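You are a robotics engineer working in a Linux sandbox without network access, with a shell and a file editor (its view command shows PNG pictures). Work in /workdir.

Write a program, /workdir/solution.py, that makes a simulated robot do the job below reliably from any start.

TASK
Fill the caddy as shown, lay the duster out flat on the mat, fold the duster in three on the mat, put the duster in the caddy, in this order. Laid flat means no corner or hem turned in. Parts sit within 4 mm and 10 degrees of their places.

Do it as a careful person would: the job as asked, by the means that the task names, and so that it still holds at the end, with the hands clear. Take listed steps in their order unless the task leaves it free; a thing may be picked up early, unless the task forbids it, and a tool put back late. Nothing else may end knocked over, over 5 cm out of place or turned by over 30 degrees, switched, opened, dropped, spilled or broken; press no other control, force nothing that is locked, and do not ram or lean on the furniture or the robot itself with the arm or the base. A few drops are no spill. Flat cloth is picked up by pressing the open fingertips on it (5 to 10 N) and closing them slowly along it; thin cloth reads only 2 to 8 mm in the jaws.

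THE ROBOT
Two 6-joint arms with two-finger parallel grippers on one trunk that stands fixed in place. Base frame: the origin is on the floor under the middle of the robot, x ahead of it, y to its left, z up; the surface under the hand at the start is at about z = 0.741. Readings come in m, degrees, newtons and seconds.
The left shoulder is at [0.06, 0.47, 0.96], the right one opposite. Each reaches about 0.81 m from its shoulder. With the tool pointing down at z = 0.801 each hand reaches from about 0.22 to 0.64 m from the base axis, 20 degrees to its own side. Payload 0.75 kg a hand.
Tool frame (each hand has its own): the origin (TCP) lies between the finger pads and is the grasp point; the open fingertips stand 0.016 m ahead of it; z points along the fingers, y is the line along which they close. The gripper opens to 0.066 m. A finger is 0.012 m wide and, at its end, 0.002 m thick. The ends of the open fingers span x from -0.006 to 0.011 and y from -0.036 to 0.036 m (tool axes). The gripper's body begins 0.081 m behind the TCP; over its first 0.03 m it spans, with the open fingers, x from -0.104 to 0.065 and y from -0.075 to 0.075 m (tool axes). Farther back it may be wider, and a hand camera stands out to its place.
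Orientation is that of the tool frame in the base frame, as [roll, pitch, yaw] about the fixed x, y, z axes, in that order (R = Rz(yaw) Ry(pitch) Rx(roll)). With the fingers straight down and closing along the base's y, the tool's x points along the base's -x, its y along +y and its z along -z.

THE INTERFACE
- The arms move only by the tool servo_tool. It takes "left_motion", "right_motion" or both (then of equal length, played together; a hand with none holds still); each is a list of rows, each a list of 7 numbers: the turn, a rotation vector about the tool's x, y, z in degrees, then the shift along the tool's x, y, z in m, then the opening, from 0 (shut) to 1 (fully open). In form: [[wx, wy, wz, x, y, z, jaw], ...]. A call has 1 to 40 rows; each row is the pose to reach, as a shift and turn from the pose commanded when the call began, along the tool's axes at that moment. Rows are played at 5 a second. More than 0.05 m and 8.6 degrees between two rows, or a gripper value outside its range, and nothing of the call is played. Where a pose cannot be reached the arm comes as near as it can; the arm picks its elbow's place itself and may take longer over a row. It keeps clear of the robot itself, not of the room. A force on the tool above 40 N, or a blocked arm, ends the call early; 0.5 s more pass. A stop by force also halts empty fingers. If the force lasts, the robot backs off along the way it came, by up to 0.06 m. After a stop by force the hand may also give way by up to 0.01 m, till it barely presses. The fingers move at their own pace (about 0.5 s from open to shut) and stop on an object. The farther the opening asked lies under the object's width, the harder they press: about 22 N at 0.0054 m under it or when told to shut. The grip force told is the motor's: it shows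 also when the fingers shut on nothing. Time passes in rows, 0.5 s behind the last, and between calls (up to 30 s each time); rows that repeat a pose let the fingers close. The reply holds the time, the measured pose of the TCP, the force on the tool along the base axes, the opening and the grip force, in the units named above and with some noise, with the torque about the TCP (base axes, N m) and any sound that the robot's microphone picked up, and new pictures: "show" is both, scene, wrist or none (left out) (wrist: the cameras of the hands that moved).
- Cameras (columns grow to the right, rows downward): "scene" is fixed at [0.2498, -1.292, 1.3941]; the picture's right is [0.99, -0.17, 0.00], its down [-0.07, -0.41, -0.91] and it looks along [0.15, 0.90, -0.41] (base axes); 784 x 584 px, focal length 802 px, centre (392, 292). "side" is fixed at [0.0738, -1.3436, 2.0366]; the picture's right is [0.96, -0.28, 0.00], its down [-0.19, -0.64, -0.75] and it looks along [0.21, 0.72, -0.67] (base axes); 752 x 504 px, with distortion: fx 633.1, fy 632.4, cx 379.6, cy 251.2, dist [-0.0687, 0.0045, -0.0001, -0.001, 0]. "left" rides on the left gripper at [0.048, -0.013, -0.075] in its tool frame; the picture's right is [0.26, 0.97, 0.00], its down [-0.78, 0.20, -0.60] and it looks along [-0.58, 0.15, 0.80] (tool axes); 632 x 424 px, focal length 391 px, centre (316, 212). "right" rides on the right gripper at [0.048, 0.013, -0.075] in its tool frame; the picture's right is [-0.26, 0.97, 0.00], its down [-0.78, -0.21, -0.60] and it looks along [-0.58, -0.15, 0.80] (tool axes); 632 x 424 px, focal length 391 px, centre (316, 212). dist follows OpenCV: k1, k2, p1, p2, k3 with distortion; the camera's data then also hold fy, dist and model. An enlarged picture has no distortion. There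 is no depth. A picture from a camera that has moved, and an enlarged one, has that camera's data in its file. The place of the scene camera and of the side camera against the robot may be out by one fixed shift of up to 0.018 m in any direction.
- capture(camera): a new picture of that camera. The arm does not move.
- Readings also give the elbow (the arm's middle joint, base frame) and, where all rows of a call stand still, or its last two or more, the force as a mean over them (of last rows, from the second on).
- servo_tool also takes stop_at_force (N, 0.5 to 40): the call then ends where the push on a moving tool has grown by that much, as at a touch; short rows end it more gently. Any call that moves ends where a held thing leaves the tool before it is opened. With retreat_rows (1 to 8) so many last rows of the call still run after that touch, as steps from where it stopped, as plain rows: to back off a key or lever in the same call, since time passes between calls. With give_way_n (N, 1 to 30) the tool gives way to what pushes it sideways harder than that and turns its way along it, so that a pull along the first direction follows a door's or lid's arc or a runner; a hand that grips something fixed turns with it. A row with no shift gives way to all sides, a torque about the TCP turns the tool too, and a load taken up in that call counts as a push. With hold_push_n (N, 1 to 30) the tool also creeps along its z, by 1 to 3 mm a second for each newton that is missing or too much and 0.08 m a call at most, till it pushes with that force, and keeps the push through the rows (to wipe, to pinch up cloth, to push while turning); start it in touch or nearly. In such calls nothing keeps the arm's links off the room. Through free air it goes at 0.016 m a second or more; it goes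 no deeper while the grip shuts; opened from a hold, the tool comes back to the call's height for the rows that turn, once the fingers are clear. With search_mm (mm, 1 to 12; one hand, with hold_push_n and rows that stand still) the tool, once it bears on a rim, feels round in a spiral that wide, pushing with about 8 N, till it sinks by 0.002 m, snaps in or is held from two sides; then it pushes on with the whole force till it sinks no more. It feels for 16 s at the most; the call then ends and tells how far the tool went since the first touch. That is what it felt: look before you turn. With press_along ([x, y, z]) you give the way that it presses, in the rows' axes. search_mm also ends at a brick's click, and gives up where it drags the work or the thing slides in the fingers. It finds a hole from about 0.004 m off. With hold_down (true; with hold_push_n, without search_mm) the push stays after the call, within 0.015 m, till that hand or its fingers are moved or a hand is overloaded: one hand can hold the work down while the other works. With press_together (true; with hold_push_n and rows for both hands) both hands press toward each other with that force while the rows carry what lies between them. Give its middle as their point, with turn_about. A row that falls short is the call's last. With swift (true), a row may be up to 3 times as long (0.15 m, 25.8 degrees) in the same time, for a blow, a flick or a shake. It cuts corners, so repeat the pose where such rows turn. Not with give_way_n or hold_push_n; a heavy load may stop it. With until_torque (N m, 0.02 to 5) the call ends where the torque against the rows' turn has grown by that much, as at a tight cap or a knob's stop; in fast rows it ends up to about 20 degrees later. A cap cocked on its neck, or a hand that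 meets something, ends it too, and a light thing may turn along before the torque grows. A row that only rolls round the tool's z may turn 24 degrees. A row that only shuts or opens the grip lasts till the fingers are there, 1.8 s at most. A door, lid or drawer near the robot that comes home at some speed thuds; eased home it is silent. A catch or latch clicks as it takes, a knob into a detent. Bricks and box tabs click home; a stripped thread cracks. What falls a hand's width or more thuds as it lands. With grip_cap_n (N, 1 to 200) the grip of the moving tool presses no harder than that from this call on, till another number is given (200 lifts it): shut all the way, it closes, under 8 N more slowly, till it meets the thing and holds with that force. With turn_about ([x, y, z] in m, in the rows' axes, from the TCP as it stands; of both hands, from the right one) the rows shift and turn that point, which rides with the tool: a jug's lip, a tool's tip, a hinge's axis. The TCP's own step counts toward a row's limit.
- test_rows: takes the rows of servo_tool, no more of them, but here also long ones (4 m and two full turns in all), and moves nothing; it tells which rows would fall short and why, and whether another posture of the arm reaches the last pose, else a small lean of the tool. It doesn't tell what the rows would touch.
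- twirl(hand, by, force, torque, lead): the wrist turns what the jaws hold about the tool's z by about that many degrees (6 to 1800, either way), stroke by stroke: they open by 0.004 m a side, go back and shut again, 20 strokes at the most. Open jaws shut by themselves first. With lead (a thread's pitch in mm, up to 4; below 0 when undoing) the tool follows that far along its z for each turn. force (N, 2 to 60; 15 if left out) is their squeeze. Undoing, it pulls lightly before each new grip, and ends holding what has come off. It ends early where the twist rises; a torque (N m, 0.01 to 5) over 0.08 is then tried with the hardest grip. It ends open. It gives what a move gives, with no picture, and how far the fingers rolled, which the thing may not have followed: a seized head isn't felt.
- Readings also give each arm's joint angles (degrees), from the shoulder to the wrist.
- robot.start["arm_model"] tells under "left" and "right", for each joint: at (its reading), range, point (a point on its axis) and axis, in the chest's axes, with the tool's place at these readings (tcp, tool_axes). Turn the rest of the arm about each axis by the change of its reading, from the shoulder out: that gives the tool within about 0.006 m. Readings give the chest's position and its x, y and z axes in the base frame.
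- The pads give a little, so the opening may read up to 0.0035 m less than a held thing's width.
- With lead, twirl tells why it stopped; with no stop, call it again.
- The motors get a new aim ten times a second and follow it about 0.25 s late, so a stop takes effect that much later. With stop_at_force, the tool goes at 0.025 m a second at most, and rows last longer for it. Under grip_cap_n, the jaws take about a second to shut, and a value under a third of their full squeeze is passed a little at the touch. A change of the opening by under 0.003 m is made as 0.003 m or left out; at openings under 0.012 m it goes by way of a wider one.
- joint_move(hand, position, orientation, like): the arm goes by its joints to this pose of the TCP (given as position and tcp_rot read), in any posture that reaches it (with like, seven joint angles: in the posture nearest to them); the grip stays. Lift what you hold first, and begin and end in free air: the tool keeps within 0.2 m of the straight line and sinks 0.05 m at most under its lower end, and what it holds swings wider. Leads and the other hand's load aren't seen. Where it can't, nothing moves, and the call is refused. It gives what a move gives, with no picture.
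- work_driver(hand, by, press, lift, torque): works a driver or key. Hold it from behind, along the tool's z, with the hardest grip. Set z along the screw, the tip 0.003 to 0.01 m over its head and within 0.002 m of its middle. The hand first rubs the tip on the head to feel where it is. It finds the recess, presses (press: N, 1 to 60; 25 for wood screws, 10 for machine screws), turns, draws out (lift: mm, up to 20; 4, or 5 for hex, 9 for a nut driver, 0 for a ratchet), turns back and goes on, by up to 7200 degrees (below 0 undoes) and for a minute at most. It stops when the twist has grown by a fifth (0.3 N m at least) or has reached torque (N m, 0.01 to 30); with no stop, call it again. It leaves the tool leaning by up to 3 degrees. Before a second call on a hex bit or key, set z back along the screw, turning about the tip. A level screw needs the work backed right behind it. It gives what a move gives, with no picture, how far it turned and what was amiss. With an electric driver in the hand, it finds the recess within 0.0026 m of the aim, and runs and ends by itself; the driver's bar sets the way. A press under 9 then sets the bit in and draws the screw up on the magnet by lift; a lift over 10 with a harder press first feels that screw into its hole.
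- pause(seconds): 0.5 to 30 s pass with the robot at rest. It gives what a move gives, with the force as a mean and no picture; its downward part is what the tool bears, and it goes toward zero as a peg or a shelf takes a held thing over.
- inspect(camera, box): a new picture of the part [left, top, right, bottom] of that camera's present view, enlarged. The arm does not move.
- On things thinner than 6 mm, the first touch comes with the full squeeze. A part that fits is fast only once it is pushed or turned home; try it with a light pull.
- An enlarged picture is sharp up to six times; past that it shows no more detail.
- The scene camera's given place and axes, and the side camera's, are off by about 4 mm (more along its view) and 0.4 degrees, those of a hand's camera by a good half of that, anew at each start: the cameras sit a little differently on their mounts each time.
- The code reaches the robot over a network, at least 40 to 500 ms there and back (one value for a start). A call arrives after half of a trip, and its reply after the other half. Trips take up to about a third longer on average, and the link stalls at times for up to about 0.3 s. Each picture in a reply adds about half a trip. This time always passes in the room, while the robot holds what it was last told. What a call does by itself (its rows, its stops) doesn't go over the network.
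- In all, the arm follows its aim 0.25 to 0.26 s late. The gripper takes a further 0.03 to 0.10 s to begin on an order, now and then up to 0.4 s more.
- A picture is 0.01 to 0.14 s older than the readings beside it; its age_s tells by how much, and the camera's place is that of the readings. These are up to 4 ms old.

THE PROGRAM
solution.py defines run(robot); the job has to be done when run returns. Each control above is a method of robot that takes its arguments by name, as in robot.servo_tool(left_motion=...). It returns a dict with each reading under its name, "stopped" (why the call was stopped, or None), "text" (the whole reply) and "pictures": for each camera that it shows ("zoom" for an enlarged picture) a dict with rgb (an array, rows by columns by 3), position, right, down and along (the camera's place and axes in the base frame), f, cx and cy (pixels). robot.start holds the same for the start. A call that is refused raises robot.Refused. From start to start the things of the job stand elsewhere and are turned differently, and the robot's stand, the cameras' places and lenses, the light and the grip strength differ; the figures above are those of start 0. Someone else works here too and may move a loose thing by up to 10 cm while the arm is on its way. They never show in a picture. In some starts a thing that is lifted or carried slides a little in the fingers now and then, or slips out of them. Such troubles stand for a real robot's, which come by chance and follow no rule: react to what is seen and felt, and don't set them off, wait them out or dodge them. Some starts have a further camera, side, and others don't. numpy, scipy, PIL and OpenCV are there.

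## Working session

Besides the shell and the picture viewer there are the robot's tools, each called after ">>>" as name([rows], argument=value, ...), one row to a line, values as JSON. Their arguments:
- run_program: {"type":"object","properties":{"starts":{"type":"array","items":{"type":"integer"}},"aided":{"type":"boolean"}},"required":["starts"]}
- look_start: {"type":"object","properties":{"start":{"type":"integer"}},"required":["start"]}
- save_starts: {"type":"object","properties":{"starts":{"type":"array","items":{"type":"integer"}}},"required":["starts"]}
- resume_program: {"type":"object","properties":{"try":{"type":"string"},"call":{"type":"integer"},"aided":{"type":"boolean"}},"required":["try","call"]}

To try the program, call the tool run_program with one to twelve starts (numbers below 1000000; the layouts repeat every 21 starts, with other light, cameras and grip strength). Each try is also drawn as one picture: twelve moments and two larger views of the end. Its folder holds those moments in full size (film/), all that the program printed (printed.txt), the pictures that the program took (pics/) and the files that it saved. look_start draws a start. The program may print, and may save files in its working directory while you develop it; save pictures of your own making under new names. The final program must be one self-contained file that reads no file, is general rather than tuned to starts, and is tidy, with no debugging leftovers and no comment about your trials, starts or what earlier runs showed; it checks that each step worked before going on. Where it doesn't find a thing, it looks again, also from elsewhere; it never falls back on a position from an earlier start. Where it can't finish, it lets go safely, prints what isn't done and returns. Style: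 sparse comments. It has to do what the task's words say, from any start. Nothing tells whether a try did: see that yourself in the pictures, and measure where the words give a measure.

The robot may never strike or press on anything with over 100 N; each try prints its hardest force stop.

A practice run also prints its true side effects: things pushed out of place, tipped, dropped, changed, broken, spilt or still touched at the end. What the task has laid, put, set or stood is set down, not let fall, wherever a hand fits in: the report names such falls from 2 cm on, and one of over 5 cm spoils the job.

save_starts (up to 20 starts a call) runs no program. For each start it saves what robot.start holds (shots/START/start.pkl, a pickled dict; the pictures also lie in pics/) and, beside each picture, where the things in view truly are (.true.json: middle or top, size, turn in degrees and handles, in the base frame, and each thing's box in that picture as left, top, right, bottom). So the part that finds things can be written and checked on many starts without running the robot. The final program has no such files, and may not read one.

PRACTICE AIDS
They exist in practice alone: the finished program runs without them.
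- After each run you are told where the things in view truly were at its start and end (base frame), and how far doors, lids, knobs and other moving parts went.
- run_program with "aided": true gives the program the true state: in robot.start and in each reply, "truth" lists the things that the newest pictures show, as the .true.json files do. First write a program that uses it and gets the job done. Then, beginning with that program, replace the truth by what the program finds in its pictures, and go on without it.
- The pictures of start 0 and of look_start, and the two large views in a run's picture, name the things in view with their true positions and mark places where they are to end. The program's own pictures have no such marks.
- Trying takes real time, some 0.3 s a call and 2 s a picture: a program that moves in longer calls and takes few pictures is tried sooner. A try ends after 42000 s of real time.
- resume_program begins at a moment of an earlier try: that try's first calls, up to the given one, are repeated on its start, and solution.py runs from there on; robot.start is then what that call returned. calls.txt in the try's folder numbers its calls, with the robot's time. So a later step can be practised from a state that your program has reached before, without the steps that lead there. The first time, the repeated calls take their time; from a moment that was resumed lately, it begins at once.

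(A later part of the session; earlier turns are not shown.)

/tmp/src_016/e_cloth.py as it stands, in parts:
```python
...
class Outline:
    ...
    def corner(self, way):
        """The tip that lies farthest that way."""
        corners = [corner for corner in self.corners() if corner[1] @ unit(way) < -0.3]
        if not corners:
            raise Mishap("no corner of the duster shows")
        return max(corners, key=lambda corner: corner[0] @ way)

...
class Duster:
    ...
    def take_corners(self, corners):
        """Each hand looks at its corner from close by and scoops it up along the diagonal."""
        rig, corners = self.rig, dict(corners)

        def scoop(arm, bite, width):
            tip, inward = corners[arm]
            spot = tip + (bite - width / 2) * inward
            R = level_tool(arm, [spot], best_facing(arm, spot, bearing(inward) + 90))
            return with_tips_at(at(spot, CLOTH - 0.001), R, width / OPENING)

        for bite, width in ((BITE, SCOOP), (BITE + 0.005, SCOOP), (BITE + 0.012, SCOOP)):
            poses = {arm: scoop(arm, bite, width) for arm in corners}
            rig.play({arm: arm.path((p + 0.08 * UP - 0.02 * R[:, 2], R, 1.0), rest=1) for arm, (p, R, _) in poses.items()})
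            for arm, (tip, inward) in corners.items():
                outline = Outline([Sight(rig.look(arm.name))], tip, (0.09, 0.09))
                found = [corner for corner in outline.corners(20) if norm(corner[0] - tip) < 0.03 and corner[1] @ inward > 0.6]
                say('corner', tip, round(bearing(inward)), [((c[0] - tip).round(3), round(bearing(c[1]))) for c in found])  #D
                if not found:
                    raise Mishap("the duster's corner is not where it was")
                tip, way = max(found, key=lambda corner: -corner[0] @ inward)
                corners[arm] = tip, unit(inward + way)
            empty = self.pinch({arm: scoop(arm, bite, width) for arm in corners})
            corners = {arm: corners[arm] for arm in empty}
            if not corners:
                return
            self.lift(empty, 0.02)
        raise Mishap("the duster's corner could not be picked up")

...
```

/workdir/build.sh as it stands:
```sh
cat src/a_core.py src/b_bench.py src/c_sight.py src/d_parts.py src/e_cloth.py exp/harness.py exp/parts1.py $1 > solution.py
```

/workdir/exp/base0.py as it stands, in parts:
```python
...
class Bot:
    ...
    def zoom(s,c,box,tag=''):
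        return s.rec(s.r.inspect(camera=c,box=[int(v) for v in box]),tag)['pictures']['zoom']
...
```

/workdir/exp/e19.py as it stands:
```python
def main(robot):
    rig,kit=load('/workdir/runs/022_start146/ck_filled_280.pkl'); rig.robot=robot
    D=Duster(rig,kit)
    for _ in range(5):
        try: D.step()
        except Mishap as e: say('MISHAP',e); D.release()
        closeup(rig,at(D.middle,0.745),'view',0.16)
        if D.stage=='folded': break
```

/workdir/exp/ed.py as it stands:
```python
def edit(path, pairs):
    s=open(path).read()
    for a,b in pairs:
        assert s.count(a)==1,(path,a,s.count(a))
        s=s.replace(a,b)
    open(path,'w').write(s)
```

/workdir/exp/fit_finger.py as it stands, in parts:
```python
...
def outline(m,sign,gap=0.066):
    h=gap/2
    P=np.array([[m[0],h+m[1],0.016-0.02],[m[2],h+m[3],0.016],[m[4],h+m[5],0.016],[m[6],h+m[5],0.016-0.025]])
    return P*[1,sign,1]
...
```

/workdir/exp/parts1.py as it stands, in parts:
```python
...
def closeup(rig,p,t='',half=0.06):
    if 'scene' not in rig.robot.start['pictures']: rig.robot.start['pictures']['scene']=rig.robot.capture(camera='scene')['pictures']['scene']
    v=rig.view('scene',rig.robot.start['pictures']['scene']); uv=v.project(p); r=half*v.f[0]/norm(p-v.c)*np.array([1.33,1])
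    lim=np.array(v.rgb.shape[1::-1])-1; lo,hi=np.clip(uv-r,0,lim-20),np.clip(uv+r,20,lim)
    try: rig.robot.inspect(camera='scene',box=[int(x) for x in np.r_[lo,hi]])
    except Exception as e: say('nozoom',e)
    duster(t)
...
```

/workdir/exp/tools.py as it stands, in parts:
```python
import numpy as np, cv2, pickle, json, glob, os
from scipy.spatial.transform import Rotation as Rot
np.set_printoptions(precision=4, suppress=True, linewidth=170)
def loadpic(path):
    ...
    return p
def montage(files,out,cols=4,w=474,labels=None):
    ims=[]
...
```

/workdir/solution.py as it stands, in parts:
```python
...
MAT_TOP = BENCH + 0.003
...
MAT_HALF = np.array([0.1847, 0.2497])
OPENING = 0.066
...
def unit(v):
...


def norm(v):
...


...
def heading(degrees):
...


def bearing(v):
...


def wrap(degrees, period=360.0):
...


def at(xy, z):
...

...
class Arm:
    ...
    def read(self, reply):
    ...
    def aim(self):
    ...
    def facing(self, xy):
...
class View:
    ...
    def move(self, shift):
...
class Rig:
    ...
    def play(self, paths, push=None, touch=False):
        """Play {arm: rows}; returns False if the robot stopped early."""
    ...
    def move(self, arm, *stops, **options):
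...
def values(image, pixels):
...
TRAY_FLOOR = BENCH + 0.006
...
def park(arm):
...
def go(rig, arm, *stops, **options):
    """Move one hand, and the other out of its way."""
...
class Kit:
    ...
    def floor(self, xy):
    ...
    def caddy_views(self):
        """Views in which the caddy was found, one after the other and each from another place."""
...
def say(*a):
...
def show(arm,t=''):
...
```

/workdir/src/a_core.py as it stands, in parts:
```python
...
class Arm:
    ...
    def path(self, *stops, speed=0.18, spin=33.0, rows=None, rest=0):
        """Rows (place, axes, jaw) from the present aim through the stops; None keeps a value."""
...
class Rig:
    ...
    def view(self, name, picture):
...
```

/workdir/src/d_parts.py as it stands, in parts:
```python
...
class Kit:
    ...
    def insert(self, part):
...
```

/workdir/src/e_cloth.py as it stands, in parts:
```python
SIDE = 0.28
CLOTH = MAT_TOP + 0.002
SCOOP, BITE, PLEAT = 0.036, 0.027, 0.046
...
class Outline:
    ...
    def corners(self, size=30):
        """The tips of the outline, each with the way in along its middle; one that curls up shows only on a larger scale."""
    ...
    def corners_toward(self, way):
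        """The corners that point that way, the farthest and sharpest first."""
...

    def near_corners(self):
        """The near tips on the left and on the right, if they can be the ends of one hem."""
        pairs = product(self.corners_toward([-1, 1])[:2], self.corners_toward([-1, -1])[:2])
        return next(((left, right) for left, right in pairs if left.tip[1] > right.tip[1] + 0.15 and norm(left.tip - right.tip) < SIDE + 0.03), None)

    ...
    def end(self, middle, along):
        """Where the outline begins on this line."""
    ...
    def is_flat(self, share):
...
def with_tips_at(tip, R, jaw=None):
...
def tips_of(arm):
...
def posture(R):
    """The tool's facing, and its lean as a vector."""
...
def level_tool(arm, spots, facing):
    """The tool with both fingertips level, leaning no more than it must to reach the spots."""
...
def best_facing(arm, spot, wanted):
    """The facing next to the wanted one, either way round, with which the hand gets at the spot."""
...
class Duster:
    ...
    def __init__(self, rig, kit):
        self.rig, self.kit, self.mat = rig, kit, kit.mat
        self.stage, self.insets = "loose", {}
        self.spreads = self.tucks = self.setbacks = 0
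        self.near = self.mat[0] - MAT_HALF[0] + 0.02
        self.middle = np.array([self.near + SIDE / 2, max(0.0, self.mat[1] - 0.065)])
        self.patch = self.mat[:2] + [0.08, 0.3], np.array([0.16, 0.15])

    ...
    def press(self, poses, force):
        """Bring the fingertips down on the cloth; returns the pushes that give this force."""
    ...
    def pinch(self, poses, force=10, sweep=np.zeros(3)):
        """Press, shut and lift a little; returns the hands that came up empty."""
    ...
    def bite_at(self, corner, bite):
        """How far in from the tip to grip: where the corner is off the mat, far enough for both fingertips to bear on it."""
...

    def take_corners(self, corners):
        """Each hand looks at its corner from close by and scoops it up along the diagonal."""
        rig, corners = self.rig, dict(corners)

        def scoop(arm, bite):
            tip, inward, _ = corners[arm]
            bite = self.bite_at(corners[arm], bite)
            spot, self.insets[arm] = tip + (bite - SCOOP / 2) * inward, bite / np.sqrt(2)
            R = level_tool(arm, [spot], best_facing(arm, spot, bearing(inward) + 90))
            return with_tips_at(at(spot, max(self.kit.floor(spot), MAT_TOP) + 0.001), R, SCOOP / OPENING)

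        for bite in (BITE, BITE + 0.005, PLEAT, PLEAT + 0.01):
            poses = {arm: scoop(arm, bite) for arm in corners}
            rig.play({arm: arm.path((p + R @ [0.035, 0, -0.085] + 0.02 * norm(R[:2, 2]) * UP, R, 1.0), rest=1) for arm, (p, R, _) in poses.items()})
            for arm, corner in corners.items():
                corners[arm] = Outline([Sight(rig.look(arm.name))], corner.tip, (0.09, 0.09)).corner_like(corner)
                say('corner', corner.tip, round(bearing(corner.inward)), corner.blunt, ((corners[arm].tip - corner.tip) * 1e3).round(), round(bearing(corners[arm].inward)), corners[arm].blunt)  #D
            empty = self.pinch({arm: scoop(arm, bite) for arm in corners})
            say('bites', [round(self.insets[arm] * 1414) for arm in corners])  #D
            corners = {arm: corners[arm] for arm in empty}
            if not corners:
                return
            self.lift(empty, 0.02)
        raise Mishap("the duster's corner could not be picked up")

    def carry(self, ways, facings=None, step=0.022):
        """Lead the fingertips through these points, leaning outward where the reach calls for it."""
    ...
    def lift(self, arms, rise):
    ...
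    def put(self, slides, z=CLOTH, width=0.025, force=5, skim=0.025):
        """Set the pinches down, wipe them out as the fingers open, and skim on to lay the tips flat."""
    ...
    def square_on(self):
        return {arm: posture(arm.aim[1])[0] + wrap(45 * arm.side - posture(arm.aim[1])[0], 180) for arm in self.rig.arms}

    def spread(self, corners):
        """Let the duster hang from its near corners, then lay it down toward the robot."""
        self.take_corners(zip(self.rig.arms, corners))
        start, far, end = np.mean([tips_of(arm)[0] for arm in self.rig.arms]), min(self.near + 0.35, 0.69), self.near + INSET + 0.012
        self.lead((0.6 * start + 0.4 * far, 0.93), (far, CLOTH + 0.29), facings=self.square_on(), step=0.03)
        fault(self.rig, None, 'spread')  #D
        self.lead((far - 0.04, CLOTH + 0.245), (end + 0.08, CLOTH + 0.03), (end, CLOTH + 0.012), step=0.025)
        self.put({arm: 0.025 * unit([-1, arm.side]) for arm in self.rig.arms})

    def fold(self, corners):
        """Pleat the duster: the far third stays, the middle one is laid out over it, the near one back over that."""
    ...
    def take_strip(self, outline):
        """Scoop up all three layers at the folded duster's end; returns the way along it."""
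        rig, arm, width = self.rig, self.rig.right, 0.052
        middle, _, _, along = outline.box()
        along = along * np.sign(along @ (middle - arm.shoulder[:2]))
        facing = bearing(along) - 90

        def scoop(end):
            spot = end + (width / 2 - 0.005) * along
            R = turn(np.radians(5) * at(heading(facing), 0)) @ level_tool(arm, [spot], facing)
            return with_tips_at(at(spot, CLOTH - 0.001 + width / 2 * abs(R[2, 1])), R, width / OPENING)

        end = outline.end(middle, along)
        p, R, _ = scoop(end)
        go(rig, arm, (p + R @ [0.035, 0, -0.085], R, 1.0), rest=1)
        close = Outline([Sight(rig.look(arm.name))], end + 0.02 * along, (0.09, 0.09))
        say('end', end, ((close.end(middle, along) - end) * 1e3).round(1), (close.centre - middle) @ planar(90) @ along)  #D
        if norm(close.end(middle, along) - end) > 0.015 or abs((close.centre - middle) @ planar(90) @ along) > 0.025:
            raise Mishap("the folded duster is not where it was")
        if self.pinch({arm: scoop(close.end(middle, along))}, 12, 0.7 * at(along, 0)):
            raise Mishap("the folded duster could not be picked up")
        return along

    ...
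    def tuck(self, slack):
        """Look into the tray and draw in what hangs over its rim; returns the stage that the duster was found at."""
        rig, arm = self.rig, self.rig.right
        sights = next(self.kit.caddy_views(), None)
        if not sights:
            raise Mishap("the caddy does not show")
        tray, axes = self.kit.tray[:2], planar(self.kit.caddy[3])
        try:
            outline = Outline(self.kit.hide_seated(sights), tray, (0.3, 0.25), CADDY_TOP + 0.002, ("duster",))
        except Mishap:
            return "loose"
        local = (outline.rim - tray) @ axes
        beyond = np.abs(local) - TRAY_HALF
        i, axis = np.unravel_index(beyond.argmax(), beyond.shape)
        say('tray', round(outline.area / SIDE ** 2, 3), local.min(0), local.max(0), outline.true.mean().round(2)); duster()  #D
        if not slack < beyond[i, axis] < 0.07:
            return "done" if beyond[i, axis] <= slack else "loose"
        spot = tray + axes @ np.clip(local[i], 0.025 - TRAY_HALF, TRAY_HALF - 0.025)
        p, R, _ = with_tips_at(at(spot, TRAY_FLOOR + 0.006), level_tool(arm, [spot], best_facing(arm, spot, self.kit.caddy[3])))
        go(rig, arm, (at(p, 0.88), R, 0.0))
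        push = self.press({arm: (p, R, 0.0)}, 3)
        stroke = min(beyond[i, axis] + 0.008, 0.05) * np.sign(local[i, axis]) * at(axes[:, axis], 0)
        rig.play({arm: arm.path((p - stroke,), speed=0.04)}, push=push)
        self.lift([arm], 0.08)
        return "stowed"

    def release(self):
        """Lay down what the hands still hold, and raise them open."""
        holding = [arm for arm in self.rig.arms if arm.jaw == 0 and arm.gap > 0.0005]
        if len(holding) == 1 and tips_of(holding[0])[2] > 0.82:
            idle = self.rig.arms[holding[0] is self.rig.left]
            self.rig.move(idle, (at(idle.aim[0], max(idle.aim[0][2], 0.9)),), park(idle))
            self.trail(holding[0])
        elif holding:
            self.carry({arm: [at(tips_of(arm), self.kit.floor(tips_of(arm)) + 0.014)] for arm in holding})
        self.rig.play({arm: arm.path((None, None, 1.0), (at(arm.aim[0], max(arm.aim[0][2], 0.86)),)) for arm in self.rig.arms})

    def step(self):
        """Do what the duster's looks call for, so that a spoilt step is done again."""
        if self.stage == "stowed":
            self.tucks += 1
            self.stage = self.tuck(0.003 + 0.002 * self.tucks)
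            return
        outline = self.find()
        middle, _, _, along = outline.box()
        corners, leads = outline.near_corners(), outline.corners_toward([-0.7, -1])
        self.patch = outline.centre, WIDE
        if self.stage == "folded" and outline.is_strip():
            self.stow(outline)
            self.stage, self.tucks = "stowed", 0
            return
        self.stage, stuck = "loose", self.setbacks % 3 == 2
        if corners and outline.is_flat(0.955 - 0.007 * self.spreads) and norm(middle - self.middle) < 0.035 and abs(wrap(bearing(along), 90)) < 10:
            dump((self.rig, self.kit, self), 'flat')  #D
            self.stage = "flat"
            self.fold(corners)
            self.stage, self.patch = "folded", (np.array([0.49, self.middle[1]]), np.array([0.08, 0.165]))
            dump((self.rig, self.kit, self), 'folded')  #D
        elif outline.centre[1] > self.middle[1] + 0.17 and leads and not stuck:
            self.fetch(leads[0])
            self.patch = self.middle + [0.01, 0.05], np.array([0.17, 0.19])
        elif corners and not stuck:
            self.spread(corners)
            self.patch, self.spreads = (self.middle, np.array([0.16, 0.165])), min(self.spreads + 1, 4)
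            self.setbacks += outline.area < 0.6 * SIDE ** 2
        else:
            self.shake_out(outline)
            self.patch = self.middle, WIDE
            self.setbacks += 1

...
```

```bash
cd /workdir; grep -vE "view (left|right)|carried" runs/024_start146/notes.txt | cut -c1-150; python - <<'EOF'
import sys,glob,cv2; sys.path.insert(0,'exp')
from tools import montage
fs=sorted(glob.glob('runs/024_start146/pics/*zoom.png'))
montage([cv2.imread(f) for f in fs],'/tmp/m.png',3,480,[f.split('/')[-1] for f in fs])
EOF
```

```text
[2 t=461] see 0.974 0.98 [0.2888 0.2818] [([0.43 , 0.161]), ([0.707, 0.155]), ([0.707, 0.429]), ([0.427, 0.429])]
[2 t=461]  duster [[0.43, 0.431, 0.741], [0.43, 0.157, 0.744], [0.712, 0.149, 0.741], [0.712, 0.429, 0.741]] 1.0 0.746
[4 t=466] corner [0.4303 0.1611] 41 False [-1. 1.] 41 False
[9 t=476] pinch [(0.0016, 24.3)]
[9 t=476] bites [27]
[14 t=486] CRASH Traceback (most recent call last): File "solution.py", line 1942, in run try: main(TAP) ~~~~^^^^^ File "solution.py", line 1991, in m
[14 t=486] endTraceback (most recent call last):
  File "<stdin>", line 4, in <module>
  File "/workdir/exp/tools.py", line 20, in montage
    cv2.imwrite(out,np.vstack([np.hstack(ims[k:k+cols]) for k in range(0,len(ims),cols)]),[cv2.IMWRITE_JPEG_QUALITY,88] if out.endswith('jpg') else [])
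                    ~~~~~~~~~^^^^^^^^^^^^^^^^^^^^^^^^^^^^^^^^^^^^^^^^^^^^^^^^^^^^^^^^^^^^
    return _nx.concatenate(arrs, 0, dtype=dtype, casting=casting)
           ~~~~~~~~~~~~~~~^^^^^^^^^^^^^^^^^^^^^^^^^^^^^^^^^^^^^^^
ValueError: need at least one array to concatenate
```

View /tmp/m.png

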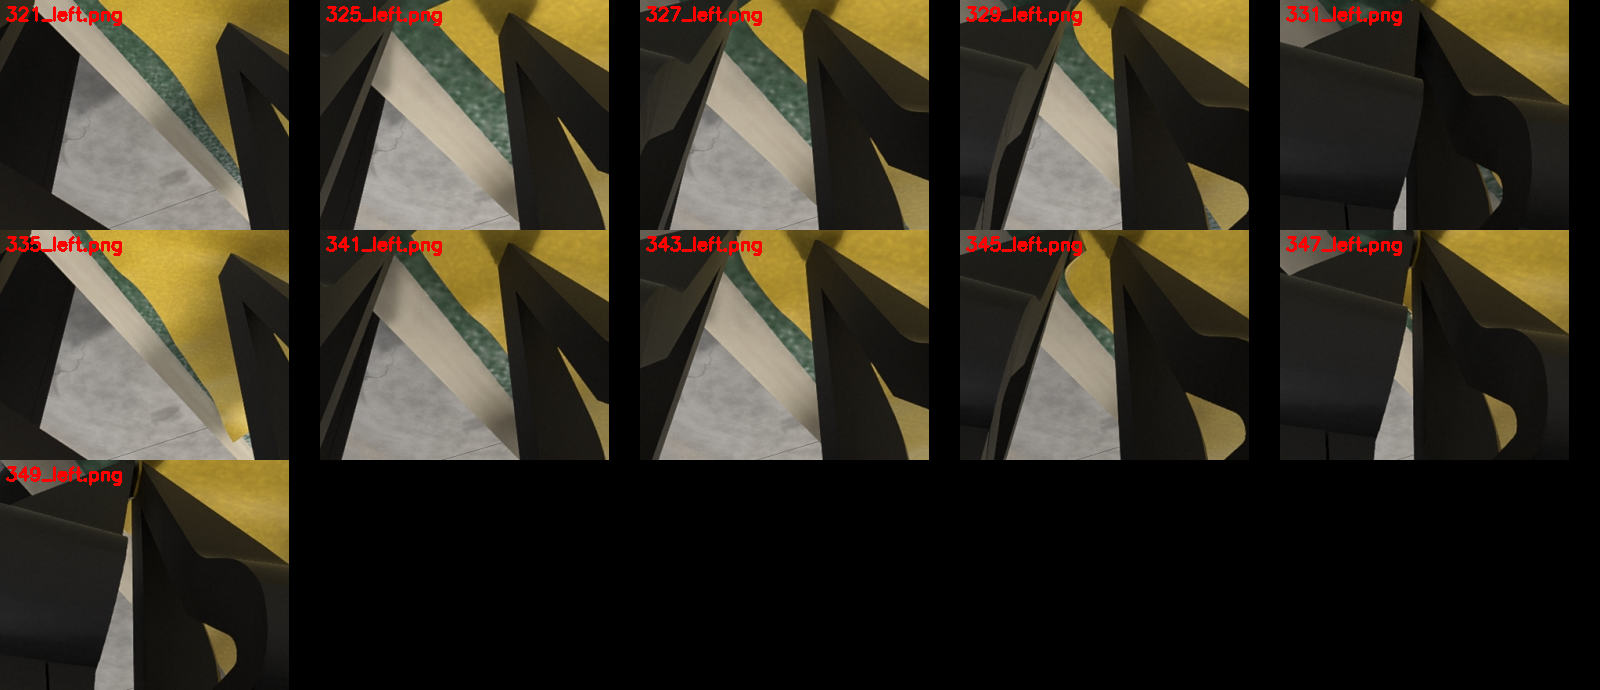

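```bash
cd /workdir && grep CRASH runs/024_start146/notes.txt | cut -c150-700; python - <<'EOF'
import sys; sys.path.insert(0,'exp')
from ed import edit
edit('exp/parts1.py',[("""    v=rig.view('scene',rig.robot.start['pictures']['scene']); uv""","""    if 'scene' not in rig.robot.start['pictures']: rig.robot.start['pictures']['scene']=rig.robot.capture(camera='scene')['pictures']['scene']
    v=rig.view('scene',rig.robot.start['pictures']['scene']); uv""")])
EOF
cat > exp/zm.py <<'EOF'
import sys,glob,cv2; sys.path.insert(0,'/workdir/exp')
from tools import montage
fs=[f for r in sys.argv[3:] for f in sorted(glob.glob(f'/workdir/runs/{r.replace("_","_start")}/pics/*zoom.png'))]
montage([cv2.imread(f) for f in fs],'/tmp/m.png',int(sys.argv[1]),int(sys.argv[2]),[f.split('/')[-3][9:]+':'+f.split('/')[-1][:3] for f in fs])
EOF
sh build.sh exp/e19.py
```

```text
main closeup(rig,at(D.middle,0.745),'view',0.16) ~~~~~~~^^^^^^^^^^^^^^^^^^^^^^^^^^^^^^^^^^^^ File "solution.py", line 1952, in closeup v=rig.view('scene',rig.robot.start['pictures']['scene']); uv=v.project(p); r=half*v.f[0]/norm(p-v.c)*np.([1.33,1]) ~~~~~~~~~~~~~~~~~~~~~~~~~~~^^^^^^^^^ KeyError: 'scene' 
```

>>> resume_program(try="runs/022_start146", call=280, aided=true)

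```text
start 146: the program ran to its end; ended at 543 s after 43 calls; force stops 0; side effects: none; picture: runs/025_start146/film.png
truly, at the start (base frame, m): caddy middle [0.496, -0.414, 0.755], turned -91.0 degrees; beeswax tin middle [0.309, 0.28, 0.757], turned -20.0 degrees; cork rubbing block middle [0.439, 0.361, 0.759], turned -8.0 degrees; pale filler stick middle [0.359, 0.349, 0.765], turned 167.0 degrees; dark filler stick middle [0.442, 0.309, 0.766], turned -122.0 degrees; small oil bottle middle [0.406, 0.236, 0.781], turned -40.0 degrees; duster middle [0.575, 0.289, 0.741], its own corners [[0.43, 0.431, 0.741], [0.43, 0.157, 0.744], [0.712, 0.149, 0.741], [0.712, 0.429, 0.741]], 100% lying open; mat top [0.49, -0.035, 0.743], turned -90.0 degrees; caddy top [0.496, -0.446, 0.746], turned -91.0 degrees
truly, at the end (base frame, m): caddy middle [0.492, -0.42, 0.755], turned -90.0 degrees; beeswax tin middle [0.372, -0.353, 0.771], turned -114.0 degrees; cork rubbing block middle [0.44, -0.352, 0.772], turned -91.0 degrees; pale filler stick middle [0.497, -0.352, 0.779], turned 72.0 degrees; dark filler stick middle [0.546, -0.352, 0.779], turned 173.0 degrees; small oil bottle middle [0.611, -0.352, 0.795], turned -122.0 degrees; duster middle [0.47, 0.064, 0.743], its own corners [[0.278, 0.13, 0.742], [0.402, -0.112, 0.757], [0.655, 0.0, 0.744], [0.531, 0.25, 0.741]], 100% lying open; mat top [0.49, -0.035, 0.743], turned -90.0 degrees; caddy top [0.492, -0.452, 0.746], turned -90.0 degrees
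```

```bash
cd /workdir; grep -vE "view (left|right)|carried|view duster" runs/025_start146/notes.txt | cut -c1-170
```

```text
[2 t=461] see 0.978 0.91 [0.2898 0.2828] [([0.431, 0.16 ]), ([0.708, 0.154]), ([0.428, 0.43 ])]
[2 t=461]  duster [[0.43, 0.431, 0.741], [0.43, 0.157, 0.744], [0.712, 0.149, 0.741], [0.712, 0.429, 0.741]] 1.0 0.746
[4 t=466] corner [0.4311 0.1601] 42 False [-2. 2.] 42 False
[8 t=483] pinch [(0.0014, 33.2)]
[8 t=483] bites [27]
[18 t=498] see 0.99 1.0 [0.2931 0.2852] [([0.652, 0.004]), ([0.529, 0.251]), ([0.275, 0.128]), ([0.407, -0.108])]
[18 t=498]  duster [[0.278, 0.13, 0.742], [0.402, -0.112, 0.757], [0.655, 0.0, 0.744], [0.531, 0.25, 0.741]] 1.0 0.757
[20 t=504] MISHAP the duster's corner is not where it was
[25 t=511] see 0.984 0.99 [0.2913 0.2845] [([0.651, 0.004]), ([0.527, 0.25 ]), ([0.276, 0.13 ]), ([0.407, -0.109])]
[25 t=511]  duster [[0.278, 0.13, 0.742], [0.402, -0.112, 0.757], [0.655, 0.0, 0.744], [0.531, 0.25, 0.741]] 1.0 0.757
[27 t=516] MISHAP the duster's corner is not where it was
[32 t=523] see 0.983 0.99 [0.2921 0.2844] [([0.651, 0.004]), ([0.528, 0.249]), ([0.277, 0.13 ]), ([0.409, -0.109])]
[32 t=523]  duster [[0.278, 0.13, 0.742], [0.402, -0.112, 0.757], [0.655, 0.0, 0.744], [0.531, 0.25, 0.741]] 1.0 0.757
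[34 t=528] MISHAP the duster's corner is not where it was
[39 t=535] see 0.985 0.99 [0.2915 0.2849] [([0.652, 0.004]), ([0.527, 0.25 ]), ([0.277, 0.128]), ([0.407, -0.108])]
[39 t=535]  duster [[0.278, 0.13, 0.742], [0.402, -0.112, 0.757], [0.655, 0.0, 0.744], [0.531, 0.25, 0.741]] 1.0 0.757
[41 t=539] MISHAP the duster's corner is not where it was
[43 t=542] end
```

```bash
cd /workdir && python - <<'EOF'
import sys; sys.path.insert(0,'exp')
from ed import edit
edit('src/e_cloth.py',[
('''            bite = self.bite_at(corners[arm], bite)
            spot, self.insets[arm] =''','''            spot, self.insets[arm] ='''),
('''            poses = {arm: scoop(arm, bite) for arm in corners}
''','''            poses = {arm: scoop(arm, BITE) for arm in corners}
'''),
('''self.pinch({arm: scoop(arm, bite) for arm in corners})''','''self.pinch({arm: scoop(arm, self.bite_at(corner, bite)) for arm, corner in corners.items()})'''),
])
EOF
sh build.sh exp/e19.py
```

```text
(no output)
```

>>> resume_program(try="runs/022_start146", call=280, aided=true)

```text
start 146: the program ran to its end; ended at 700 s after 106 calls; force stops 0; side effects: none; picture: runs/026_start146/film.png
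truly, at the start (base frame, m): caddy middle [0.496, -0.414, 0.755], turned -91.0 degrees; beeswax tin middle [0.309, 0.28, 0.757], turned -20.0 degrees; cork rubbing block middle [0.439, 0.361, 0.759], turned -8.0 degrees; pale filler stick middle [0.359, 0.349, 0.765], turned 167.0 degrees; dark filler stick middle [0.442, 0.309, 0.766], turned -122.0 degrees; small oil bottle middle [0.406, 0.236, 0.781], turned -40.0 degrees; duster middle [0.575, 0.289, 0.741], its own corners [[0.43, 0.431, 0.741], [0.43, 0.157, 0.744], [0.712, 0.149, 0.741], [0.712, 0.429, 0.741]], 100% lying open; mat top [0.49, -0.035, 0.743], turned -90.0 degrees; caddy top [0.496, -0.446, 0.746], turned -91.0 degrees
truly, at the end (base frame, m): caddy middle [0.492, -0.42, 0.755], turned -90.0 degrees; beeswax tin middle [0.372, -0.353, 0.771], turned -114.0 degrees; cork rubbing block middle [0.44, -0.352, 0.772], turned -91.0 degrees; pale filler stick middle [0.497, -0.352, 0.779], turned 72.0 degrees; dark filler stick middle [0.546, -0.352, 0.779], turned 173.0 degrees; small oil bottle middle [0.611, -0.352, 0.795], turned -122.0 degrees; duster middle [0.427, 0.032, 0.745], its own corners [[0.372, 0.152, 0.744], [0.34, -0.125, 0.744], [0.577, -0.084, 0.744], [0.521, 0.174, 0.744]], 86% lying open; mat top [0.49, -0.035, 0.743], turned -90.0 degrees; caddy top [0.492, -0.452, 0.746], turned -90.0 degrees
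```

```bash
cd /workdir; grep -vE "view (left|right)|carried|view duster" runs/026_start146/notes.txt | cut -c1-150; python exp/zm.py 3 480 026_146
```

```text
[2 t=461] see 0.974 0.88 [0.288 0.282] [([0.43 , 0.161]), ([0.706, 0.154]), ([0.428, 0.43 ])]
[2 t=461]  duster [[0.43, 0.431, 0.741], [0.43, 0.157, 0.744], [0.712, 0.149, 0.741], [0.712, 0.429, 0.741]] 1.0 0.746
[4 t=466] corner [0.4301 0.1611] 41 False [-1. 1.] 41 False
[8 t=483] pinch [(0.0019, 5.1)]
[8 t=483] bites [27]
[18 t=498] see 0.986 1.0 [0.2914 0.2833] [([0.643, -0.033]), ([0.543, 0.224]), ([0.282, 0.125]), ([0.395, -0.119])]
[18 t=498]  duster [[0.283, 0.127, 0.743], [0.387, -0.118, 0.759], [0.646, -0.036, 0.744], [0.545, 0.225, 0.744]] 1.0 0.759
[20 t=504] corner [0.2825 0.1248] -21 False [1. 4.] -22 False
[21 t=504] corner [0.3947 -0.119 ] 70 True [-0. -3.] 70 True
[26 t=516] pinch [(0.0, 24.7), (0.0016, 33.0)]
[26 t=516] bites [66, 27]
[29 t=519] corner [0.2831 0.1287] -22 False [12. -8.] -23 False
[35 t=534] STOPPED stopped in row 3 (left hand): the held thing left the tool; the commanded pose is now the measured one
[36 t=536] pinch [(0.0, 17.2)]
[36 t=536] bites [54]
[39 t=538] corner [0.2948 0.1207] -23 False [-5. -7.] -24 False
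[45 t=550] pinch [(0.0014, 31.1)]
[45 t=550] bites [58]
[55 t=572] see 0.865 1.0 [0.285 0.28 ] [([0.314, -0.144]), ([0.586, -0.144]), ([0.579, 0.13 ]), ([0.368, 0.115])]
[55 t=572]  duster [[0.403, 0.104, 0.744], [0.311, -0.148, 0.755], [0.588, -0.148, 0.744], [0.581, 0.131, 0.744]] 0.91 0.759
[57 t=577] corner [0.3682 0.1148] -43 True [-8. -1.] -41 False
[58 t=577] corner [0.3139 -0.1445] 40 False [-4. 2.] 35 False
[63 t=593] pinch [(0.0019, 32.8), (0.0019, 27.9)]
[63 t=593] bites [27, 46]
[73 t=615] see 0.827 1.0 [0.2859 0.2657] [([0.32 , -0.106]), ([0.581, -0.071]), ([0.527, 0.186]), ([0.338, 0.161])]
[73 t=615]  duster [[0.362, 0.162, 0.747], [0.318, -0.112, 0.745], [0.583, -0.074, 0.744], [0.517, 0.18, 0.744]] 0.87 0.763
[75 t=621] corner [0.3382 0.1609] -49 True [-9. 1.] -51 False
[76 t=621] corner [0.3196 -0.1059] 47 False [0. 2.] 50 False
[81 t=636] pinch [(0.0016, 32.9), (0.0016, 33.1)]
[81 t=636] bites [27, 27]
[91 t=658] see 0.83 1.0 [0.2839 0.2706] [([0.328, -0.14 ]), ([0.586, -0.092]), ([0.329, 0.127]), ([0.524, 0.174])]
[91 t=658]  duster [[0.382, 0.13, 0.744], [0.342, -0.145, 0.745], [0.589, -0.095, 0.744], [0.525, 0.161, 0.743]] 0.87 0.756
[93 t=664] corner [0.3292 0.1269] -23 False [-2. 0.] -26 True
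[94 t=664] corner [0.3281 -0.1397] 49 False [3. -1.] 51 False
[99 t=684] pinch [(0.0022, 29.9), (0.0016, 24.3)]
[99 t=684] bites [27, 27]
[106 t=699] end
```

View /tmp/m.png

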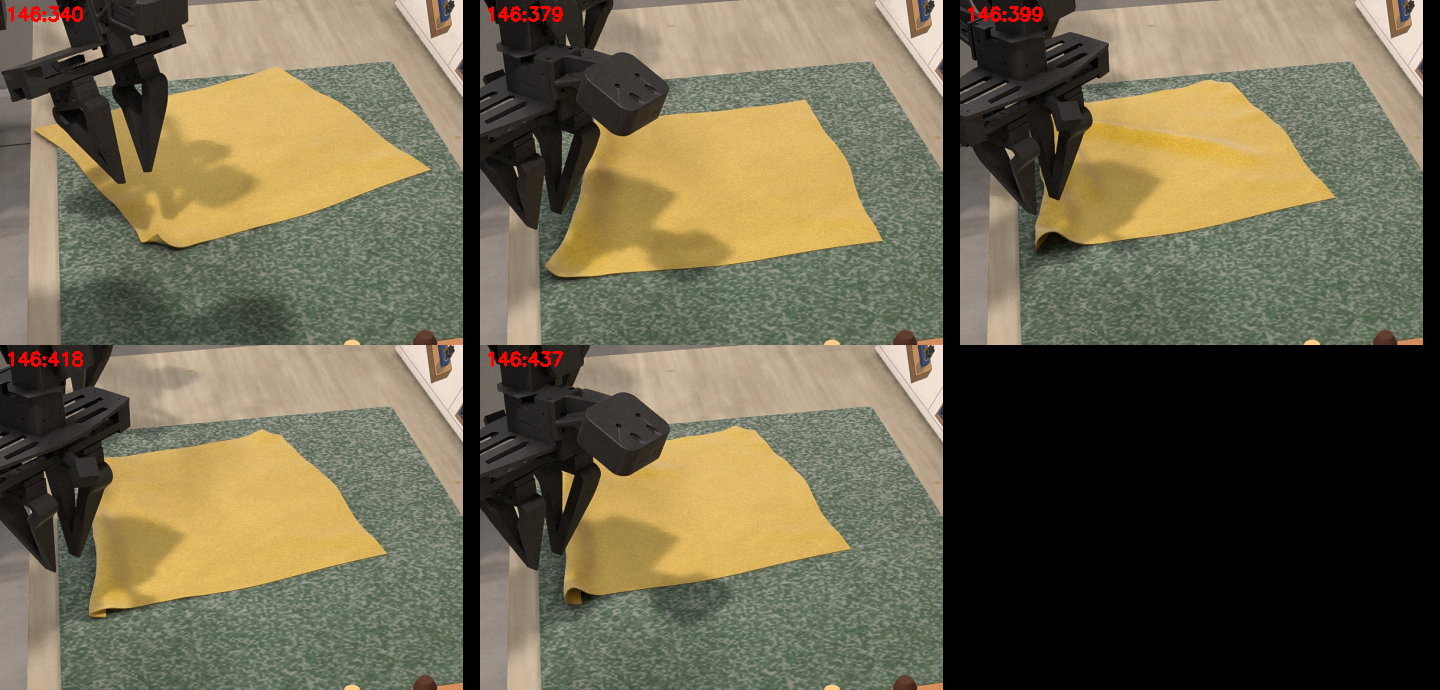

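```bash
cd /workdir && cp src_bak_022/e_cloth.py src/e_cloth.py && python - <<'EOF'
import sys; sys.path.insert(0,'exp')
from ed import edit
edit('src/e_cloth.py',[
('''    def near_corners(self):
        """The near tips on the left and on the right, if they can be the ends of one hem."""
        pairs = product(self.corners_toward([-1, 1])[:2], self.corners_toward([-1, -1])[:2])
''','''    def hem(self, way):
        """The near (-1) or far (1) tips on the left and on the right, if they can be the ends of one hem."""
        pairs = product(self.corners_toward([way, 1])[:2], self.corners_toward([way, -1])[:2])
'''),
('self.near = self.mat[0] - MAT_HALF[0] + 0.02\n','self.edge = self.mat[0] - MAT_HALF[0]\n        self.near = max(min(self.edge + 0.032, 0.375), self.edge + 0.02)\n'),
('''        rig, corners = self.rig, dict(corners)

        def scoop(arm, bite, width):
            tip, inward, _ = corners[arm]
            spot = tip + (bite - width / 2) * inward
            R = level_tool(arm, [spot], best_facing(arm, spot, bearing(inward) + 90))
            return with_tips_at(at(spot, max(self.kit.floor(spot), MAT_TOP) + 0.001), R, width / OPENING)

        for bite, width in ((BITE, SCOOP), (BITE + 0.005, SCOOP), (BITE + 0.012, SCOOP)):
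            poses = {arm: scoop(arm, bite, width) for arm in corners}
''','''        rig, corners = self.rig, dict(corners)
        self.insets, self.outward = {}, {arm: -corner.inward for arm, corner in corners.items()}

        def scoop(arm, bite):
            tip, inward, _ = corners[arm]
            spot = tip + (bite - SCOOP / 2) * inward
            R = level_tool(arm, [spot], best_facing(arm, spot, bearing(inward) + 90))
            return with_tips_at(at(spot, max(self.kit.floor(spot), MAT_TOP) + 0.001), R, SCOOP / OPENING)

        self.stand_back(*corners)
        for bite in (BITE, BITE + 0.005, BITE + 0.005):
            poses = {arm: scoop(arm, bite) for arm in corners}
'''),
('''            empty = self.pinch({arm: scoop(arm, bite, width) for arm in corners})
''','''            # Each miss draws the corner outward; off the mat, the outer finger finds no ground.
            if self.insets and any(corner.tip[0] < self.edge - 0.005 for corner in corners.values()):
                break
            empty = self.pinch({arm: scoop(arm, bite) for arm in corners})
'''),
('''    def take_corners(self, corners):''','''    def stand_back(self, *busy):
        for arm in self.rig.arms:
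            if arm not in busy and norm(arm.aim[0] - park(arm)[0]) > 0.02:
                self.rig.move(arm, (at(arm.aim[0], max(arm.aim[0][2], 0.9)),), park(arm))

    def wipe(self, spot, stroke, z, force, facing, arm, jaw=0.0):
        """Press the fingertips on the cloth and slide it along."""
        R = level_tool(arm, [spot, spot + stroke], facing)
        p, _, _ = with_tips_at(at(spot, z), R)
        go(self.rig, arm, (at(p, 0.88), R, jaw))
        push = self.press({arm: (p, R, jaw)}, force)
        self.rig.play({arm: arm.path((p + at(stroke, 0),), speed=0.04)}, push=push)
        show(arm, 'wiped')  #D
        self.lift([arm], 0.08)

    def nudge(self, outline, arm, corner):
        """Slide the duster by its far side till the near corner lies well on the mat."""
        outer = outline.rim[(outline.rim @ [0.6, 0.8 * arm.side]).argmax()]
        spot = outer + 0.05 * unit(outline.centre - outer)
        stroke = np.clip(1.3 * (self.edge + 0.035 - corner.tip[0]), 0.03, 0.085) * heading(8 * arm.side)
        say('nudge', spot, stroke)  #D
        self.wipe(spot, stroke, CLOTH - 0.001, 5, arm.facing(spot), arm, 0.4)

    def take_corners(self, corners):'''),
('''        p, R, _ = with_tips_at(at(spot, TRAY_FLOOR + 0.006), level_tool(arm, [spot], best_facing(arm, spot, self.kit.caddy[3])))
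        go(rig, arm, (at(p, 0.88), R, 0.0))
        push = self.press({arm: (p, R, 0.0)}, 3)
        stroke = min(beyond[i, axis] + 0.008, 0.05) * np.sign(local[i, axis]) * at(axes[:, axis], 0)
        rig.play({arm: arm.path((p - stroke,), speed=0.04)}, push=push)
        self.lift([arm], 0.08)
''','''        stroke = -min(beyond[i, axis] + 0.008, 0.05) * np.sign(local[i, axis]) * axes[:, axis]
        self.wipe(spot, stroke, TRAY_FLOOR + 0.006, 3, best_facing(arm, spot, self.kit.caddy[3]), arm)
'''),
('''        rig, arm = self.rig, self.rig.right
        sights = next(self.kit.caddy_views(), None)''','''        arm, sights = self.rig.right, next(self.kit.caddy_views(), None)'''),
('''        return {arm: posture(arm.aim[1])[0] + wrap(45 * arm.side - posture(arm.aim[1])[0], 180) for arm in self.rig.arms}
''','''        """The facings for a hem that runs straight across; corners taken from the far side turn over."""
        facings = {arm: posture(arm.aim[1])[0] - 90 * arm.side * (self.outward[arm][0] > 0) for arm in self.rig.arms}
        return {arm: facing + wrap(45 * arm.side - facing, 180) for arm, facing in facings.items()}
'''),
('"""Let the duster hang from its near corners, then lay it down toward the robot."""','"""Let the duster hang from two corners, then lay it down toward the robot."""'),
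('''            idle = self.rig.arms[holding[0] is self.rig.left]
            self.rig.move(idle, (at(idle.aim[0], max(idle.aim[0][2], 0.9)),), park(idle))
''','''            self.stand_back(*holding)
'''),
('''            self.carry({arm: [at(tips_of(arm), self.kit.floor(tips_of(arm)) + 0.014)] for arm in holding})
''','''            self.carry({arm: [at(tips_of(arm), self.kit.floor(tips_of(arm)) + 0.014)] for arm in holding})
            if all(self.kit.floor(tips_of(arm)) <= MAT_TOP for arm in holding):
                self.put({arm: 0.025 * self.outward[arm] for arm in holding})
'''),
('''        end = outline.end(middle, along)
''','''        end, self.outward = outline.end(middle, along), {arm: -along}
'''),
('self.stage, self.insets = "loose", {}\n        self.spreads = self.tucks = self.setbacks = 0','self.stage, self.insets, self.outward = "loose", {}, {}\n        self.spreads = self.nudges = self.tucks = self.setbacks = 0'),
('''        corners, leads = outline.near_corners(), outline.corners_toward([-0.7, -1])
''','''        near, far, leads = outline.hem(-1), outline.hem(1), outline.corners_toward([-0.7, -1])
'''),
('''        self.stage, stuck = "loose", self.setbacks % 3 == 2
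        if corners and outline.is_flat(0.955 - 0.007 * self.spreads) and norm(middle - self.middle) < 0.035 and abs(wrap(bearing(along), 90)) < 10:
''','''        self.stage, share = "loose", outline.area / SIDE ** 2
        stuck = self.setbacks % 3 == 2 and (share < 0.7 or self.setbacks > 6)
        short = [(arm, corner) for arm, corner in zip(self.rig.arms, near or ()) if corner.tip[0] < self.edge + 0.004]
        if short and self.nudges < 2 and (share > 0.9 or self.setbacks):
            self.nudges += 1
            return self.nudge(outline, *min(short, key=lambda pair: pair[1].tip[0]))
        self.nudges = 0
        if near and outline.is_flat(0.955 - 0.007 * self.spreads) and norm(middle - self.middle) < 0.045 and abs(wrap(bearing(along), 90)) < 10:
'''),
('self.fold(corners)\n','self.fold(near)\n'),
('''        elif corners and not stuck:
            self.spread(corners)
''','''        elif (near or far) and not stuck:
            # A near corner that is turned in falls out when the duster hangs from the far ones.
            span = lambda hem: norm(hem[0].tip - hem[1].tip) if hem else 0
            self.spread(far if not near or (self.spreads and span(near) < min(span(far), SIDE) - 0.02) else near)
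'''),
('self.setbacks += outline.area < 0.6 * SIDE ** 2','self.setbacks += share < 0.6'),
])
EOF
sh build.sh exp/e19.py; python -c "import ast;ast.parse(open('solution.py').read())"
```

```text
(no output)
```

>>> resume_program(try="runs/022_start146", call=280, aided=true)

```text
start 146: the program ran to its end; ended at 618 s after 77 calls; force stops 0; side effects: none; picture: runs/027_start146/film.png
truly, at the start (base frame, m): caddy middle [0.496, -0.414, 0.755], turned -91.0 degrees; beeswax tin middle [0.309, 0.28, 0.757], turned -20.0 degrees; cork rubbing block middle [0.439, 0.361, 0.759], turned -8.0 degrees; pale filler stick middle [0.359, 0.349, 0.765], turned 167.0 degrees; dark filler stick middle [0.442, 0.309, 0.766], turned -122.0 degrees; small oil bottle middle [0.406, 0.236, 0.781], turned -40.0 degrees; duster middle [0.575, 0.289, 0.741], its own corners [[0.43, 0.431, 0.741], [0.43, 0.157, 0.744], [0.712, 0.149, 0.741], [0.712, 0.429, 0.741]], 100% lying open; mat top [0.49, -0.035, 0.743], turned -90.0 degrees; caddy top [0.496, -0.446, 0.746], turned -91.0 degrees
truly, at the end (base frame, m): caddy middle [0.492, -0.42, 0.755], turned -90.0 degrees; beeswax tin middle [0.372, -0.353, 0.771], turned -114.0 degrees; cork rubbing block middle [0.44, -0.352, 0.772], turned -91.0 degrees; pale filler stick middle [0.497, -0.352, 0.779], turned 72.0 degrees; dark filler stick middle [0.546, -0.352, 0.779], turned 173.0 degrees; small oil bottle middle [0.611, -0.352, 0.795], turned -122.0 degrees; duster middle [0.499, 0.004, 0.746], its own corners [[0.465, 0.141, 0.751], [0.453, -0.123, 0.759], [0.533, -0.138, 0.744], [0.536, 0.142, 0.744]], 35% lying open; mat top [0.49, -0.035, 0.743], turned -90.0 degrees; caddy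 top [0.492, -0.452, 0.746], turned -90.0 degrees; leaflet middle [0.819, 0.17, 0.873], turned -90.0 degrees; leaflet middle [0.806, -0.311, 0.873], turned -86.0 degrees; model slat middle [0.548, -0.55, 0.745], turned 0.0 degrees
```

```bash
cd /workdir; grep -vE "view (left|right)|carried|view duster" runs/027_start146/notes.txt | cut -c1-150; python exp/zm.py 3 480 027_146
```

```text
[2 t=461] see 0.978 0.95 [0.2895 0.2825] [([0.431, 0.16 ]), ([0.708, 0.154]), ([0.707, 0.429]), ([0.427, 0.429])]
[2 t=461]  duster [[0.43, 0.431, 0.741], [0.43, 0.157, 0.744], [0.712, 0.149, 0.741], [0.712, 0.429, 0.741]] 1.0 0.746
[4 t=466] corner [0.4308 0.1604] 42 False [-2. 1.] 42 False
[10 t=479] pinch [(0.0011, 33.2)]
[20 t=494] see 0.987 0.99 [0.2885 0.2845] [([0.654, -0.001]), ([0.538, 0.248]), ([0.402, -0.105])]
[20 t=494]  duster [[0.284, 0.136, 0.743], [0.402, -0.111, 0.755], [0.657, -0.006, 0.744], [0.541, 0.248, 0.741]] 1.0 0.755
[20 t=494] MISHAP the duster is out of the right hand's reach
[25 t=500] see 0.983 1.0 [0.2884 0.2841] [([0.654, -0.003]), ([0.537, 0.247]), ([0.285, 0.136]), ([0.404, -0.107])]
[25 t=500]  duster [[0.284, 0.136, 0.743], [0.402, -0.111, 0.755], [0.657, -0.006, 0.744], [0.541, 0.248, 0.741]] 1.0 0.755
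[25 t=500] nudge [0.5211 0.1989] [0.0706 0.0099]
[31 t=514] wiped left p [0.5889 0.208 0.7601] err [-3.5 -0.5 -1.2] [-0.1 0.4 0.2] F [-20.4 8.3 5.6] gap 0.0262 0.0
[36 t=520] see 0.978 1.0 [0.2876 0.2837] [([0.667, -0.023]), ([0.615, 0.247]), ([0.345, 0.203]), ([0.401, -0.062])]
[36 t=520]  duster [[0.345, 0.202, 0.744], [0.397, -0.065, 0.755], [0.67, -0.026, 0.744], [0.621, 0.248, 0.741]] 1.0 0.755
[38 t=526] corner [0.3453 0.2026] -34 False [-0. 1.] -33 False
[39 t=526] corner [0.4009 -0.062 ] 55 True [0. -4.] 58 False
[43 t=539] pinch [(0.0, 9.4), (0.0016, 33.0)]
[46 t=542] corner [0.3451 0.204 ] -33 False [-6. -5.] -36 False
[50 t=555] pinch [(0.0016, 31.3)]
[60 t=577] see 0.976 1.0 [0.2893 0.2831] [([0.346, -0.129]), ([0.62 , -0.146]), ([0.627, 0.129]), ([0.364, 0.131])]
[60 t=577]  duster [[0.36, 0.127, 0.744], [0.343, -0.134, 0.756], [0.622, -0.151, 0.744], [0.629, 0.13, 0.744]] 1.0 0.756
[60 t=577] checkpoint flat
[62 t=583] corner [0.3643 0.1307] -45 True [-2. 0.] -44 True
[63 t=583] corner [0.3463 -0.129 ] 42 False [-5. 1.] 36 False
[68 t=598] pinch [(0.0016, 32.6), (0.0014, 27.7)]
[76 t=617] checkpoint folded
[77 t=617] end
```

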